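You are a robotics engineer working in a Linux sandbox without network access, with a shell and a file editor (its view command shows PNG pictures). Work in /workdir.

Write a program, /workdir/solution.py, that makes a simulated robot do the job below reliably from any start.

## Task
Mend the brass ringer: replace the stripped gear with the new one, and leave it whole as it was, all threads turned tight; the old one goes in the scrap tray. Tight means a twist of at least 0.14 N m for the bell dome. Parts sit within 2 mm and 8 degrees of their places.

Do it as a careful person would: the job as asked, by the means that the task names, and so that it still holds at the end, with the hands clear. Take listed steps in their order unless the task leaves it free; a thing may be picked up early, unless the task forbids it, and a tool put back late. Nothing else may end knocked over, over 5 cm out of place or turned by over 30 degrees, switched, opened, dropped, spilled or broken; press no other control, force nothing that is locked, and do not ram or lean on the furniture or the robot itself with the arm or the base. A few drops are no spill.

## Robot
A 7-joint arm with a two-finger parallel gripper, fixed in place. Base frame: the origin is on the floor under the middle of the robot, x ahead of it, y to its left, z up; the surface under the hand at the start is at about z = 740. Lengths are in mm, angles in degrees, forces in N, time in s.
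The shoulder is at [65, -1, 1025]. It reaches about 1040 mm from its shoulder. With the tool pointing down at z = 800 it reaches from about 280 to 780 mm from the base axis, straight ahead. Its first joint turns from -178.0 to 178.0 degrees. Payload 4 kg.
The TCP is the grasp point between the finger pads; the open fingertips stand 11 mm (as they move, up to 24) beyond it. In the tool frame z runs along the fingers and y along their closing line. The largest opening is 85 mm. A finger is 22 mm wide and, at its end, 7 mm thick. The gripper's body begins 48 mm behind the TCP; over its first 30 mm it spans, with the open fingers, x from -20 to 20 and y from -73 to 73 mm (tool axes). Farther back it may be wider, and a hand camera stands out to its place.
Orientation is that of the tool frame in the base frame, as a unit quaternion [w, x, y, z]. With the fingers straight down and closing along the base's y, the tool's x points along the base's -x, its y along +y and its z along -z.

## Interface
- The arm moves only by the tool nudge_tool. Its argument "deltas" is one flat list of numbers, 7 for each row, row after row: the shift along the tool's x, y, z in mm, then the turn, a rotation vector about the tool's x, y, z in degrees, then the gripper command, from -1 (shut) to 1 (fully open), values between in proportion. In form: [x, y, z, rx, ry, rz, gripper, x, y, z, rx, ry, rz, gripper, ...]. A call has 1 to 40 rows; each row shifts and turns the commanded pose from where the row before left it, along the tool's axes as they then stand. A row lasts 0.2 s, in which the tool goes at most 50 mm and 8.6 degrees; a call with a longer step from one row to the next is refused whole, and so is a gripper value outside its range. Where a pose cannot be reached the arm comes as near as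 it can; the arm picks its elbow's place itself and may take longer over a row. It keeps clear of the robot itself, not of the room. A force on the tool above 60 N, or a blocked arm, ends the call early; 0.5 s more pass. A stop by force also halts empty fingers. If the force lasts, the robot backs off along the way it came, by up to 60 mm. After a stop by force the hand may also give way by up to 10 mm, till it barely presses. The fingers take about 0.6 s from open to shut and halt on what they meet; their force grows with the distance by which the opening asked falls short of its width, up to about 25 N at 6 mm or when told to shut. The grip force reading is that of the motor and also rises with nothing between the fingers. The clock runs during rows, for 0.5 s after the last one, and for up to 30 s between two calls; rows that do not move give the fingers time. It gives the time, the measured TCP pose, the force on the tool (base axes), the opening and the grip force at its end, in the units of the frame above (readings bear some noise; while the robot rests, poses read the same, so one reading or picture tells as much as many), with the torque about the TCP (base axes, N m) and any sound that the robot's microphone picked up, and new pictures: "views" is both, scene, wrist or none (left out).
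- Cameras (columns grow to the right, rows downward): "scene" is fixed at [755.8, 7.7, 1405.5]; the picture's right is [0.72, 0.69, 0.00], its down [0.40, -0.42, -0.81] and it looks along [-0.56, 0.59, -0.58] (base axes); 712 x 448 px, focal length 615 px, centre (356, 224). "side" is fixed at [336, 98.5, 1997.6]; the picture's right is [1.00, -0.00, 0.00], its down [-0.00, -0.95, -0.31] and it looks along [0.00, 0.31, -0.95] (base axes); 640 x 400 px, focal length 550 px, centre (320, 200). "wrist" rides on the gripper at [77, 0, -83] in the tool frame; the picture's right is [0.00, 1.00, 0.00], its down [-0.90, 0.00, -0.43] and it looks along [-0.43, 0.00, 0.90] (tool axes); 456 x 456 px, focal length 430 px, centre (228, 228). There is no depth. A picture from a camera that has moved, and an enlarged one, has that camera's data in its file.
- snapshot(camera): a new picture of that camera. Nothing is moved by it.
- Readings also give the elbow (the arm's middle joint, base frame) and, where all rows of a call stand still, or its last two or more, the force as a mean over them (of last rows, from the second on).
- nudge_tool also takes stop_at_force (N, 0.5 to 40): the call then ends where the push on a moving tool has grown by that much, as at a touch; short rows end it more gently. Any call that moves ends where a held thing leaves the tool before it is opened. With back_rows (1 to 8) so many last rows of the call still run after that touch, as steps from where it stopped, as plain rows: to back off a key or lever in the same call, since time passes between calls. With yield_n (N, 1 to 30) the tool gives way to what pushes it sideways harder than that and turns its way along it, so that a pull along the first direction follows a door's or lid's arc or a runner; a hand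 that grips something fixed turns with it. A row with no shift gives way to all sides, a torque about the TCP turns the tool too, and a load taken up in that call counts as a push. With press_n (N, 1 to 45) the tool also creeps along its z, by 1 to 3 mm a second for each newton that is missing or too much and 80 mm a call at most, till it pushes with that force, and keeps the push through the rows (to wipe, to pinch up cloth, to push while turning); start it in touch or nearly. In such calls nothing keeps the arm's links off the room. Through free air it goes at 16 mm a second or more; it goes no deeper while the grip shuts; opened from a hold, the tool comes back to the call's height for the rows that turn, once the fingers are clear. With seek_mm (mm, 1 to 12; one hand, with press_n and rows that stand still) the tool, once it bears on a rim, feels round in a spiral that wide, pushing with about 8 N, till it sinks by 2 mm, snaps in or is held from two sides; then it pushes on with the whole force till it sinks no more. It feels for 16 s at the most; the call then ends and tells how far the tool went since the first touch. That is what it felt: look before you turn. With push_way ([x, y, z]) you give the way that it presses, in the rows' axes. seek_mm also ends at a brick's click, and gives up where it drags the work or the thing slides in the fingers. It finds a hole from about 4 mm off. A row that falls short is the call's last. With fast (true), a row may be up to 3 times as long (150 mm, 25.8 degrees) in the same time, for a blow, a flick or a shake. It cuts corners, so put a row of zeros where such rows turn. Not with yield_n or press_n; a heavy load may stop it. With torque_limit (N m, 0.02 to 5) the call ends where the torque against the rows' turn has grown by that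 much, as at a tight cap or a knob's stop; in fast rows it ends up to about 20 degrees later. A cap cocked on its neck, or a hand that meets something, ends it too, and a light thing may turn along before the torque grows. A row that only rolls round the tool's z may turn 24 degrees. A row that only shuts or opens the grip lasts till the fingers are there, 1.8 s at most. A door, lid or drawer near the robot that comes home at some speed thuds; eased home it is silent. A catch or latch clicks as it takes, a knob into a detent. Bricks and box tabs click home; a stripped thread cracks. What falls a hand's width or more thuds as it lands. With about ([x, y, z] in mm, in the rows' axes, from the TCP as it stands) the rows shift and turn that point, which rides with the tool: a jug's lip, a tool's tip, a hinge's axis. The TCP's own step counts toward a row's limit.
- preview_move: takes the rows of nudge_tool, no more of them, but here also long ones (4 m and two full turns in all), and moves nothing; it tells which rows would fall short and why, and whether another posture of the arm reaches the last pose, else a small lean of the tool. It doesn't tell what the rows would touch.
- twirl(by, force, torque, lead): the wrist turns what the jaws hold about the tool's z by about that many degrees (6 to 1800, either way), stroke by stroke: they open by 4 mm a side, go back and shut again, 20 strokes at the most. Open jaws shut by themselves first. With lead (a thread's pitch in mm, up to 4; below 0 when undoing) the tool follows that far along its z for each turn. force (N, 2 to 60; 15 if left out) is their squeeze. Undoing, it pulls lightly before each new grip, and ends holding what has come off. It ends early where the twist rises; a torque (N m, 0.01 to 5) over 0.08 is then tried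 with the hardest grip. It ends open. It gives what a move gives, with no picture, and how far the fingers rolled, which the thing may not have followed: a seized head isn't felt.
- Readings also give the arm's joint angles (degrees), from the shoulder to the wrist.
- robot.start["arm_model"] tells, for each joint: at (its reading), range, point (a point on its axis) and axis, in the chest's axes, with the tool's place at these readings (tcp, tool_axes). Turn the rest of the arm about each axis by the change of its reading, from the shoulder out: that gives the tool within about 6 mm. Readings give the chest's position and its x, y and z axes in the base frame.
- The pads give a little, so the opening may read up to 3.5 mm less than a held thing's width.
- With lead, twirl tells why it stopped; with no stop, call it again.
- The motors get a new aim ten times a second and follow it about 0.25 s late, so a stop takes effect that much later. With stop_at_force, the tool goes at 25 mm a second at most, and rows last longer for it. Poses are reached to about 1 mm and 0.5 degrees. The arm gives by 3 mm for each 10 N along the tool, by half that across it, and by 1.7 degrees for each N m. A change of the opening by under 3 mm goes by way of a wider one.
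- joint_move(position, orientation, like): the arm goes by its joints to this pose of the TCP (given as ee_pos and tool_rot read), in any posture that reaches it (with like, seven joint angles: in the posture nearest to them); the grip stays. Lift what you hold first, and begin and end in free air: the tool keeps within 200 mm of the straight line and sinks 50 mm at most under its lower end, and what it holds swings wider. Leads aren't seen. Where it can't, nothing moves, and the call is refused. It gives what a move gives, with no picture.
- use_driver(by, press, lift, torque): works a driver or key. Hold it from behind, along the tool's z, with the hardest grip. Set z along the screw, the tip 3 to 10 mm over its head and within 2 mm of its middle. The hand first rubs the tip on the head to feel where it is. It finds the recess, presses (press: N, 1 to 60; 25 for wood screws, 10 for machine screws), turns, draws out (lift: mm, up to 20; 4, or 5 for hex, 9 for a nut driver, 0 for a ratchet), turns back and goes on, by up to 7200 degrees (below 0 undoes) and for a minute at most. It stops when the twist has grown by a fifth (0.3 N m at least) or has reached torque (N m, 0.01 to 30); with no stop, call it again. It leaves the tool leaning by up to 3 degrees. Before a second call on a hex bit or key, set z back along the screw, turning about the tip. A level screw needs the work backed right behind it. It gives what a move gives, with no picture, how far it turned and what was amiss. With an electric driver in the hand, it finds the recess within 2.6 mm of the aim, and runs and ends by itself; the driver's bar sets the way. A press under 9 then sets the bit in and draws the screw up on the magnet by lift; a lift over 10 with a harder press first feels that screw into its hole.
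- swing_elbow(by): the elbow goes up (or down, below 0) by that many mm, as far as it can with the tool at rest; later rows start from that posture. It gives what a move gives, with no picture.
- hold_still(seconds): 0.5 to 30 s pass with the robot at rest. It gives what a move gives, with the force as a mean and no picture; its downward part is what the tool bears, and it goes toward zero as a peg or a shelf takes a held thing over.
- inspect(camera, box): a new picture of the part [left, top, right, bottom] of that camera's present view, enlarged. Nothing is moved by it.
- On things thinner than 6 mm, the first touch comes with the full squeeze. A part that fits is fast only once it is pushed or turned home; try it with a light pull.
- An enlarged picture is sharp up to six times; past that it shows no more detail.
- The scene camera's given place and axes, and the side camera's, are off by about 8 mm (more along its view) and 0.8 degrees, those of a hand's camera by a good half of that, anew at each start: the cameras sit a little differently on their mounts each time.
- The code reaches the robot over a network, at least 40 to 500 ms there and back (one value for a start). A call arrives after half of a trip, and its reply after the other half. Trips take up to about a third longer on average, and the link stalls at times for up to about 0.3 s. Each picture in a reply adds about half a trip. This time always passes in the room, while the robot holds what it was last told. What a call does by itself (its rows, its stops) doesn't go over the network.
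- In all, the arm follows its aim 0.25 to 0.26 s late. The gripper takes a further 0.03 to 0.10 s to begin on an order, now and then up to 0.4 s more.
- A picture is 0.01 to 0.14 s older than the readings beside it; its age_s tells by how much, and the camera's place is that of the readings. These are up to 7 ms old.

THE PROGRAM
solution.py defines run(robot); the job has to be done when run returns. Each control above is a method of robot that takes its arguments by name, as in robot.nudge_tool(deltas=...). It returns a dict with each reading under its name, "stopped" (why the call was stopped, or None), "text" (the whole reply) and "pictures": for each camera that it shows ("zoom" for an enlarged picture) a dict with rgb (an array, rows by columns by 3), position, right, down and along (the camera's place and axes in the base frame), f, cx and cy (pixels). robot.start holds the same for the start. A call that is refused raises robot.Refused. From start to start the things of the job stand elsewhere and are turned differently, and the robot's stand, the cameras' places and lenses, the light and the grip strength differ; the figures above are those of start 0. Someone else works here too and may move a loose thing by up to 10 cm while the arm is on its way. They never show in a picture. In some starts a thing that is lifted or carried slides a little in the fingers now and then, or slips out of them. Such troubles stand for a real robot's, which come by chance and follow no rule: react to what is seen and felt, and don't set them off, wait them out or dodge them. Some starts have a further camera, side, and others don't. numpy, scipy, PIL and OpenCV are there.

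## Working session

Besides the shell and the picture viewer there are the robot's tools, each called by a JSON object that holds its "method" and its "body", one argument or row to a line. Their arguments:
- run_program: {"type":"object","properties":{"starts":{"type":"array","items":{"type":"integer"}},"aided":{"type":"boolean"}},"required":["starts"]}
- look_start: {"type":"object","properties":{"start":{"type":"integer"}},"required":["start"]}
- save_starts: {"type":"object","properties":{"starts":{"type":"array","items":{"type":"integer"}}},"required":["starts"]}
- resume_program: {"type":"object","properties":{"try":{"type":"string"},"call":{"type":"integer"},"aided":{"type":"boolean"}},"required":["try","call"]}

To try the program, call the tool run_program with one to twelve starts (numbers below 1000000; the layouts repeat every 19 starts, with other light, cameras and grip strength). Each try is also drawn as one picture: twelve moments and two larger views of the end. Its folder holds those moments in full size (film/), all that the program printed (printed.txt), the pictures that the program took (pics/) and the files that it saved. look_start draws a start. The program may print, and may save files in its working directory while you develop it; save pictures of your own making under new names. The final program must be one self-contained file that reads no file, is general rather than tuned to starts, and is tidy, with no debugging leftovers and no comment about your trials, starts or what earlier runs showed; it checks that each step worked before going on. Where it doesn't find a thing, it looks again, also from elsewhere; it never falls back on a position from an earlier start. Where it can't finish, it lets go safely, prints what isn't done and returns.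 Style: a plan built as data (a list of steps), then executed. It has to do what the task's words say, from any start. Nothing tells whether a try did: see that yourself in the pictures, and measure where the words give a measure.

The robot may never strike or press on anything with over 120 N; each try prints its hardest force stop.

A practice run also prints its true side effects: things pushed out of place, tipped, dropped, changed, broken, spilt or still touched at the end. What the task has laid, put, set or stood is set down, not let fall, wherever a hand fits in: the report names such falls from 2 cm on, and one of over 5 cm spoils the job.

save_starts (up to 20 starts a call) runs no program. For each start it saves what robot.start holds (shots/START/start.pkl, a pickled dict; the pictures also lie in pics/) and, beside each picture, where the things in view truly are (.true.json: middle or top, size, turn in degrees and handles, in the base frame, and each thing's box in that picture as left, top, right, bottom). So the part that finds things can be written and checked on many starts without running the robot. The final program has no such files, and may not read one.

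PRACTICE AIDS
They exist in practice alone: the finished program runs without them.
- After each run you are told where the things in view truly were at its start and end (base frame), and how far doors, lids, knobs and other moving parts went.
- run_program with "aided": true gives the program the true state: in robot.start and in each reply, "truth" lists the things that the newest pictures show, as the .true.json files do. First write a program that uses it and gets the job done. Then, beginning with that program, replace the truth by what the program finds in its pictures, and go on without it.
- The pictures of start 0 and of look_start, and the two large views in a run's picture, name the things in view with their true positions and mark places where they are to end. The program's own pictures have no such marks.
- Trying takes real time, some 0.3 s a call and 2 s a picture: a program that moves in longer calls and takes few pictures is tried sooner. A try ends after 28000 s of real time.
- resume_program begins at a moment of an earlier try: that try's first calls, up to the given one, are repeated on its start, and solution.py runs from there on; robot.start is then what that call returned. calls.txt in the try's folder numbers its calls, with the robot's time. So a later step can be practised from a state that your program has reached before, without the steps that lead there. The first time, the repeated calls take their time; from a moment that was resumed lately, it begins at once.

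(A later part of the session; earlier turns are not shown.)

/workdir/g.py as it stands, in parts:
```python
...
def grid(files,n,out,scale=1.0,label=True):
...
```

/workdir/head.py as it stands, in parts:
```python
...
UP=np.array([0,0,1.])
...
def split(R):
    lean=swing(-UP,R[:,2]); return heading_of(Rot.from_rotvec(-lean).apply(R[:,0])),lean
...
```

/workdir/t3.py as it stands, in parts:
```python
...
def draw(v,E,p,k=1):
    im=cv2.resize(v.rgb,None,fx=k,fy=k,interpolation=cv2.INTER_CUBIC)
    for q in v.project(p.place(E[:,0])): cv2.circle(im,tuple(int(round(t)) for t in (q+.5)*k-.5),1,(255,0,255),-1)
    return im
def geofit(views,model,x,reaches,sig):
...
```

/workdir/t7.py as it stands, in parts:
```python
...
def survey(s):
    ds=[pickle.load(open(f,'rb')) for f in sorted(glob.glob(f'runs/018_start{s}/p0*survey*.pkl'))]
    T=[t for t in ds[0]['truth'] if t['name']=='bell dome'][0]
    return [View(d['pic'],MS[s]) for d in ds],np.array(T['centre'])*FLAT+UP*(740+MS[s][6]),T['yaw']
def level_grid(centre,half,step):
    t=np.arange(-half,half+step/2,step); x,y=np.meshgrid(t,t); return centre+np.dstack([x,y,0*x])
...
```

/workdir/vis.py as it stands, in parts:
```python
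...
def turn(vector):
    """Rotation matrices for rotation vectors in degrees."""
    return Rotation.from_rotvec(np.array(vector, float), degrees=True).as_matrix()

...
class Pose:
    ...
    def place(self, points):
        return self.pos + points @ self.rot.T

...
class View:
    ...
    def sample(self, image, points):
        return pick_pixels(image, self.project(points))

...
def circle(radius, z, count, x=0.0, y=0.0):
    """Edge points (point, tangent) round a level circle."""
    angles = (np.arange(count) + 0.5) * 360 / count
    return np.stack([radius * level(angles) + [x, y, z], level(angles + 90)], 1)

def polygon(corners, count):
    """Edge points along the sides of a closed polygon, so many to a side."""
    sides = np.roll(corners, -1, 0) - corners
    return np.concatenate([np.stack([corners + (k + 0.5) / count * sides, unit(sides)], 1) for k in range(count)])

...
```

View /workdir/v/a.png

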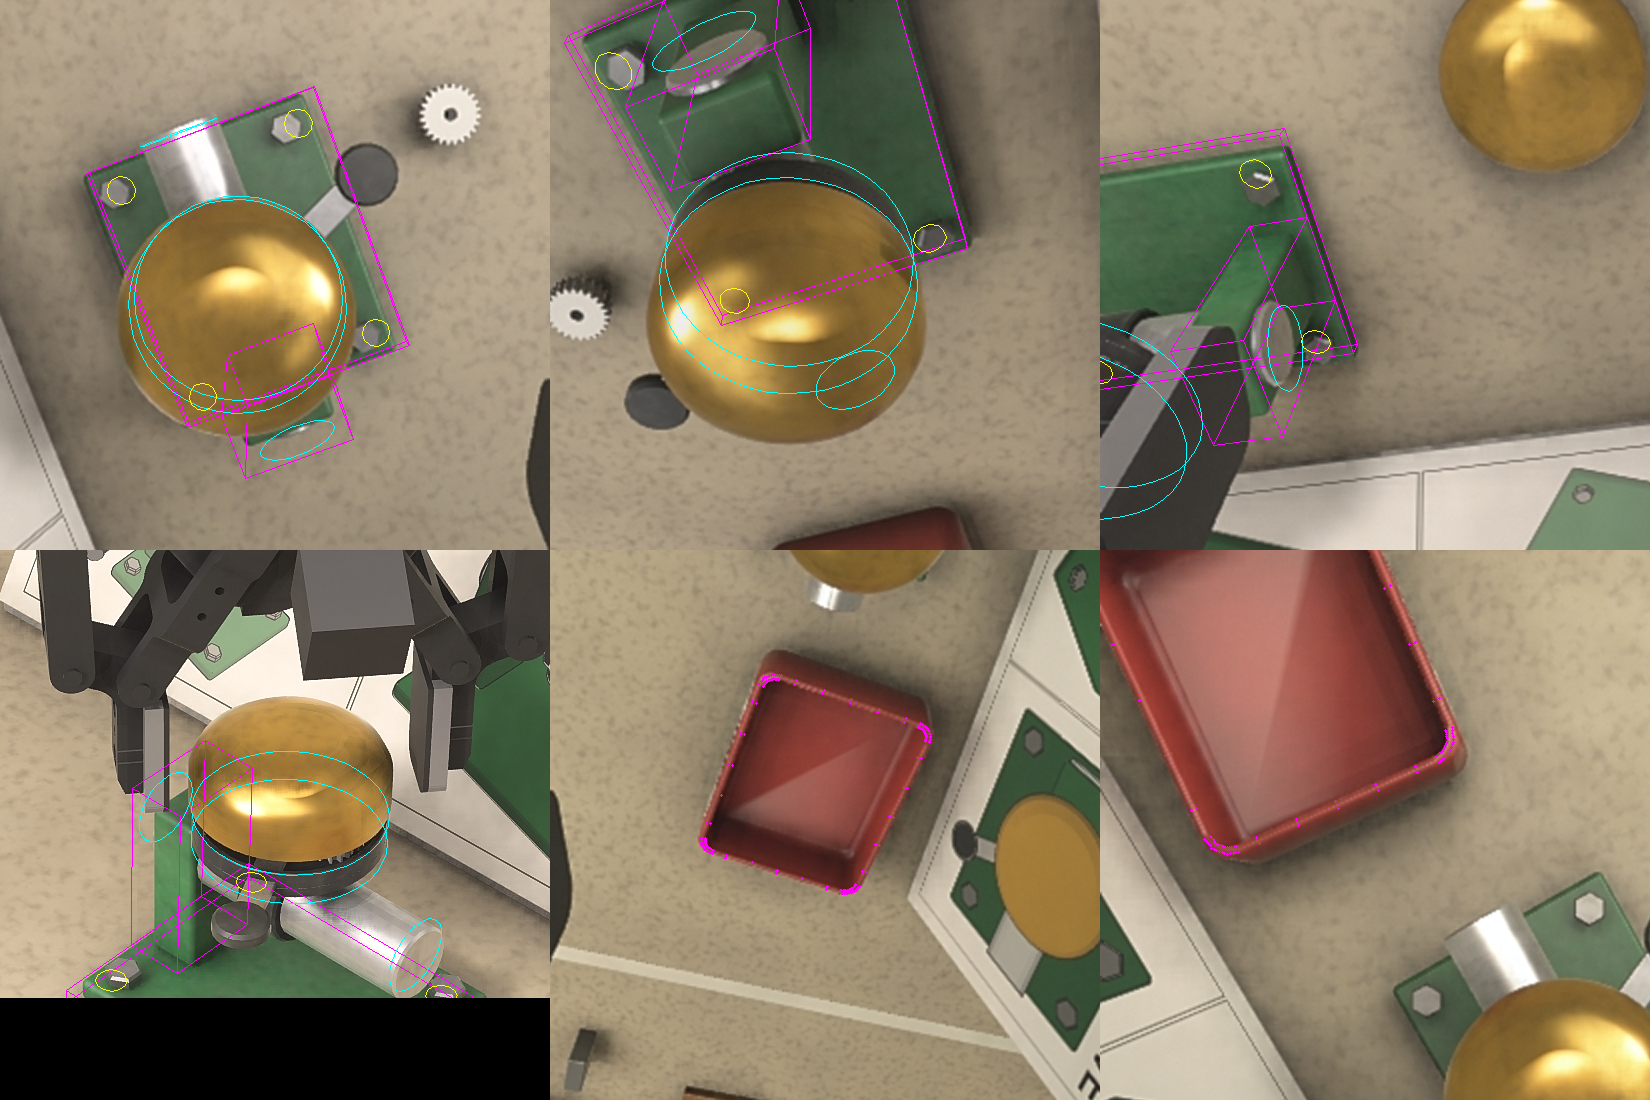

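```bash
cd /workdir && cat > t9.py <<'E'
from t7 import *
import io,contextlib
def q(*a):
    with contextlib.redirect_stdout(io.StringIO()) as o: x=geofit(*a)
    print(o.getvalue().split('\n')[-2]); return x
L=[]
for s,xy in ((0,(281.02,567.48)),(1,(329.51,468.29)),(4,(367.24,-329.56)),(7,(528.2,133.93))):
    vs,c,psi=survey(s); c[:2]=xy
    def m2(x,v):
        cs=np.array([[x[1],x[3],x[5]],[x[2],x[3],x[5]],[x[2],x[4],x[5]],[x[1],x[4],x[5]]])
        col=np.array([[x[10],-x[12],x[13]],[x[11],-x[12],x[13]],[x[11],x[12],x[13]],[x[10],x[12],x[13]]])
        E=np.concatenate([polygon(cs,30),polygon(col,10)]+[circle(x[6],x[9],12,a*x[7],b*x[8]) for a in (1,-1) for b in (1,-1)]); p=Pose(c,turn(UP*x[0]))
        return E,p
    x=q(vs,m2,[psi,-45,45,-37,37,5,4.5,36,29,9,-41,-27,14,60],[3,2,1.5,1,1],5)
    if s in(0,7):
      L+=[draw(vs[4],*m2(x,0),2)[250:800,200:750],draw(vs[5],*m2(x,0),2)[0:550,200:750]]
      st=np.array([v.sample(v.rgb,Pose(c,turn(UP*psi)).place(level_grid(UP*5,68.5,.25))) for v in vs]); im=np.ascontiguousarray(np.median(st,0).astype(np.uint8)[::-1]); im[34::40,::3]=255; im[::3,34::40]=255; L.append(im)
grid(L,3,'v/a.png')
E
python t9.py 2>&1 | tail -4
```

```text
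1 [  0.09 -44.94  45.04 -38.08  36.3    5.28   4.28  35.9   28.94  10.92 -39.67 -25.44  12.73  56.76] 0.134
1 [ -0.39 -45.17  45.3  -38.42  36.46   4.74   4.31  36.07  29.11  10.83 -40.06 -25.06  12.93  55.94] 0.11
1 [-89.84 -45.02  45.35 -38.2   36.46   5.03   4.33  36.06  29.02  10.98 -39.72 -25.64  12.99  56.87] 0.118
1 [-44.94 -45.    45.07 -38.2   36.26   4.64   4.29  35.96  28.95  10.75 -39.89 -27.13  12.85  55.93] 0.11
```

View /workdir/v/a.png

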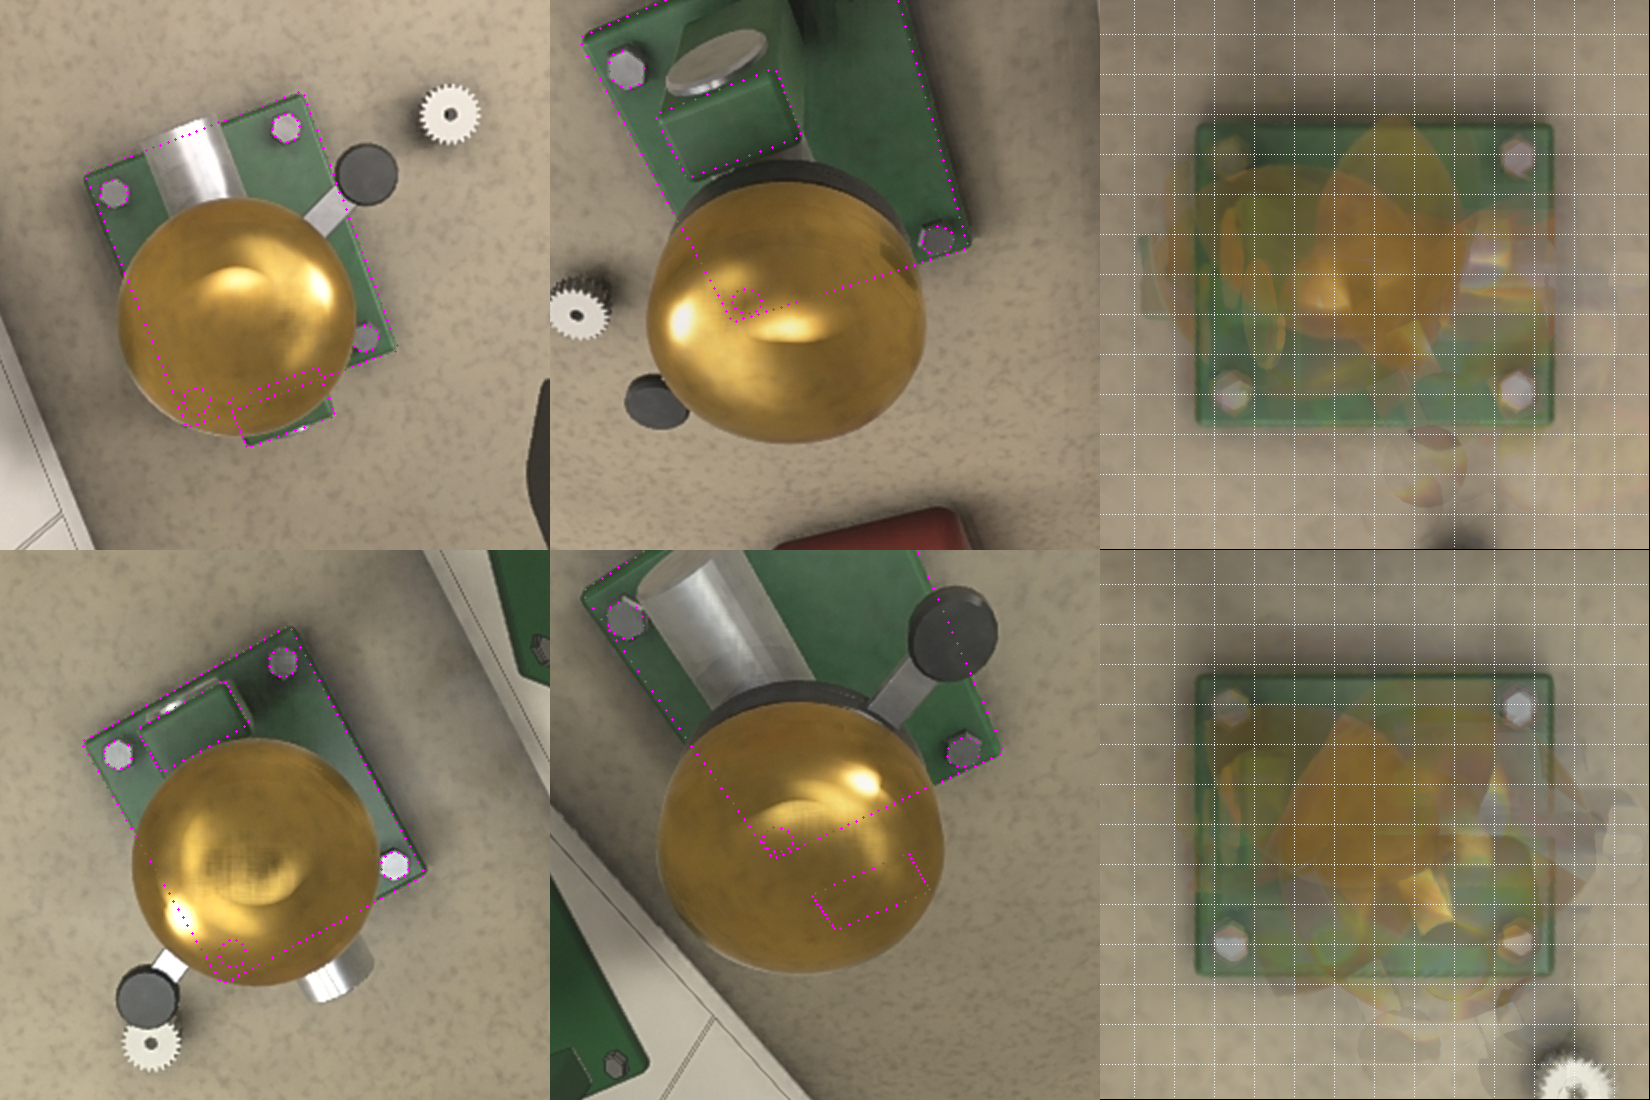

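```bash
cd /workdir && cat runs/019_start5/solution.py | tail -32; cat runs/019_start5/printed.txt | cut -c1-200 | head -20; grep -n "def shot" -A14 lib0.py
```

```text
        rows=[];R=s.rot;d=(pos-s.pos)/n
        for k in range(1,n+1):
            N=Rot.from_rotvec(l0+(l1-l0)*k/n).as_matrix()@tool_rot(h0+turn*k/n)
            rows.append([*(R.T@d),*Rot.from_matrix(R.T@N).as_rotvec(degrees=True),s.grip]);R=N
        for k in range(0,n,40):
            r=s.note(s.robot.nudge_tool(deltas=[float(v) for row in rows[k:k+40] for v in row],**kw))
            if s.held and s.gap<s.held-4: raise Lost
            if r['stopped']: return r['stopped']
    def settle(s,pos,rot,tol=.6):
        for i in range(5):
            e=pos-s.pos
            if np.hypot(*e[:2])<tol and abs(e[2])<1.2: break
            s.go(s.pos+.7*e,rot if i==0 else None)
    def fingers(s,mm):
        s.grip=float(np.clip(mm/42.5-1,-1,1)); s.note(s.robot.nudge_tool(deltas=[0,0,0,0,0,0,s.grip]*2))
    def look(s,name,cam='wrist'):
        r=s.robot.snapshot(camera=cam); s.n+=1
        s.truth.update({t['name']:t for t in r['truth']})
        pickle.dump(dict(pic=r['pictures'][cam],pos=s.pos,rot=s.rot,truth=r['truth'],gap=s.gap),open(f'p{s.n:02d}_{name}.pkl','wb'))
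        log('look',name,[(t['name'],t.get('centre'),t.get('tilt')) for t in r['truth'] if 'gear' in t['name'] or 'bell' in t['name']])
    def C(s,n):
        t=s.truth[n]; return np.array(t.get('centre') or t['top'],float)
def run(robot):
    a=Arm(robot); O=np.array([330,418,0.]); az=heading_of(O-a.base)
    a.fingers(68); z=835.7+2.7
    R=tool_rot(az-150); a.go(O+UP*z,R); a.settle(O+UP*z,R); a.fingers(0); print(a.pos,a.gap)
    for i in range(11):
        r=a.note(robot.nudge_tool(deltas=[0,0,-.8*10/360,0,0,-10,-1]*3,torque_limit=0.5,yield_n=3))
        print(i,r['time'],r['ee_pos'],r['contact_force'],r['ft_torque'][2],r['finger_gap'],r['joint angles'][6],(r['stopped'] or '')[:60])
    r=a.note(robot.nudge_tool(deltas=[0,0,-.7,0,0,0,-1]*10,stop_at_force=6,yield_n=2))
    print('pull',r['ee_pos'],r['contact_force'],r['ft_torque'][2],r['finger_gap'],(r['stopped'] or '')[:60])
    a.look('x'); print(a.truth['bell dome'])
[330.1 418.5 839.2] 55.7
0 155.4 [329.8, 418.4, 839.3] [-0.4, 0.3, 3.8] -0.02 55.7 -104.1 
1 156.9 [329.5, 418.2, 839.4] [-1.4, -2.5, 1.0] -0.03 55.7 -79.6 
2 158.4 [329.3, 417.8, 839.4] [-2.9, -3.7, 3.6] -0.03 55.7 -55.3 
3 159.9 [329.4, 417.5, 839.5] [-1.1, -2.9, 0.7] -0.03 55.7 -30.5 
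4 161.4 [329.8, 417.3, 839.5] [-1.4, -2.8, -0.1] -0.02 55.7 -6.1 
5 162.9 [330.1, 417.2, 839.5] [-0.8, -2.8, -0.2] -0.01 55.7 18.4 
6 164.3 [330.6, 417.3, 839.7] [0.8, -2.2, 2.8] 0.02 55.7 42.5 
7 165.8 [330.8, 417.5, 839.8] [2.1, -2.2, 1.7] 0.01 55.7 67.1 
8 167.3 [330.4, 418.1, 839.8] [0.5, -0.6, 2.6] -0.02 55.7 91.8 
9 168.8 [330.3, 418.3, 839.9] [-0.5, -0.9, 2.4] -0.02 55.7 117.2 
10 170.3 [330.5, 418.0, 839.9] [0.3, 0.2, 2.9] -0.01 55.7 142.8 
pull [330.4, 417.9, 845.9] [-0.2, 0.1, -0.3] -0.01 55.7 
{'name': 'bell dome', 'centre': [330.0, 417.0, 835.0], 'size': [56.0, 56.0, 23.0], 'yaw': 89.0, 'tilt': 0, 'foot_top_z': [823.0, 847.0]}
50:    def shot(s,name,P=None,size=120,cam='wrist'):
51-        if P is None: r=s.r.snapshot(camera=cam); pic=r['pictures'][cam]
52-        else:
53-            if cam=='wrist':
54-                c=s.r.snapshot(camera=cam)['pictures'][cam] if not hasattr(s,'he') else None
55-                if c is not None:
56-                    s.he=(s.R.T@(c['position']-s.p),s.R.T@np.column_stack([c['right'],c['down'],c['along']]))
57-                C=s.p+s.R@s.he[0];M=s.R@s.he[1];f,cx,cy=429.9,228,228;W=H=456
58-            else:
59-                c=s.r.start['pictures'].get(cam) or s.r.snapshot(camera=cam)['pictures'][cam]
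60-                C=c['position'];M=np.column_stack([c['right'],c['down'],c['along']]);f,cx,cy=c['f'],c['cx'],c['cy'];H,W=c['rgb'].shape[:2]
61-            v=M.T@(np.array(P)-C);u=np.array([cx+f*v[0]/v[2],cy+f*v[1]/v[2]])
62-            u=np.clip(u,size/2,[W-size/2,H-size/2])
63-            r=s.r.inspect(camera=cam,box=[int(u[0]-size/2),int(u[1]-size/2),int(u[0]+size/2),int(u[1]+size/2)]);pic=r['pictures']['zoom']
64-        Image.fromarray(pic['rgb']).save(f'x_{name}.png')
```

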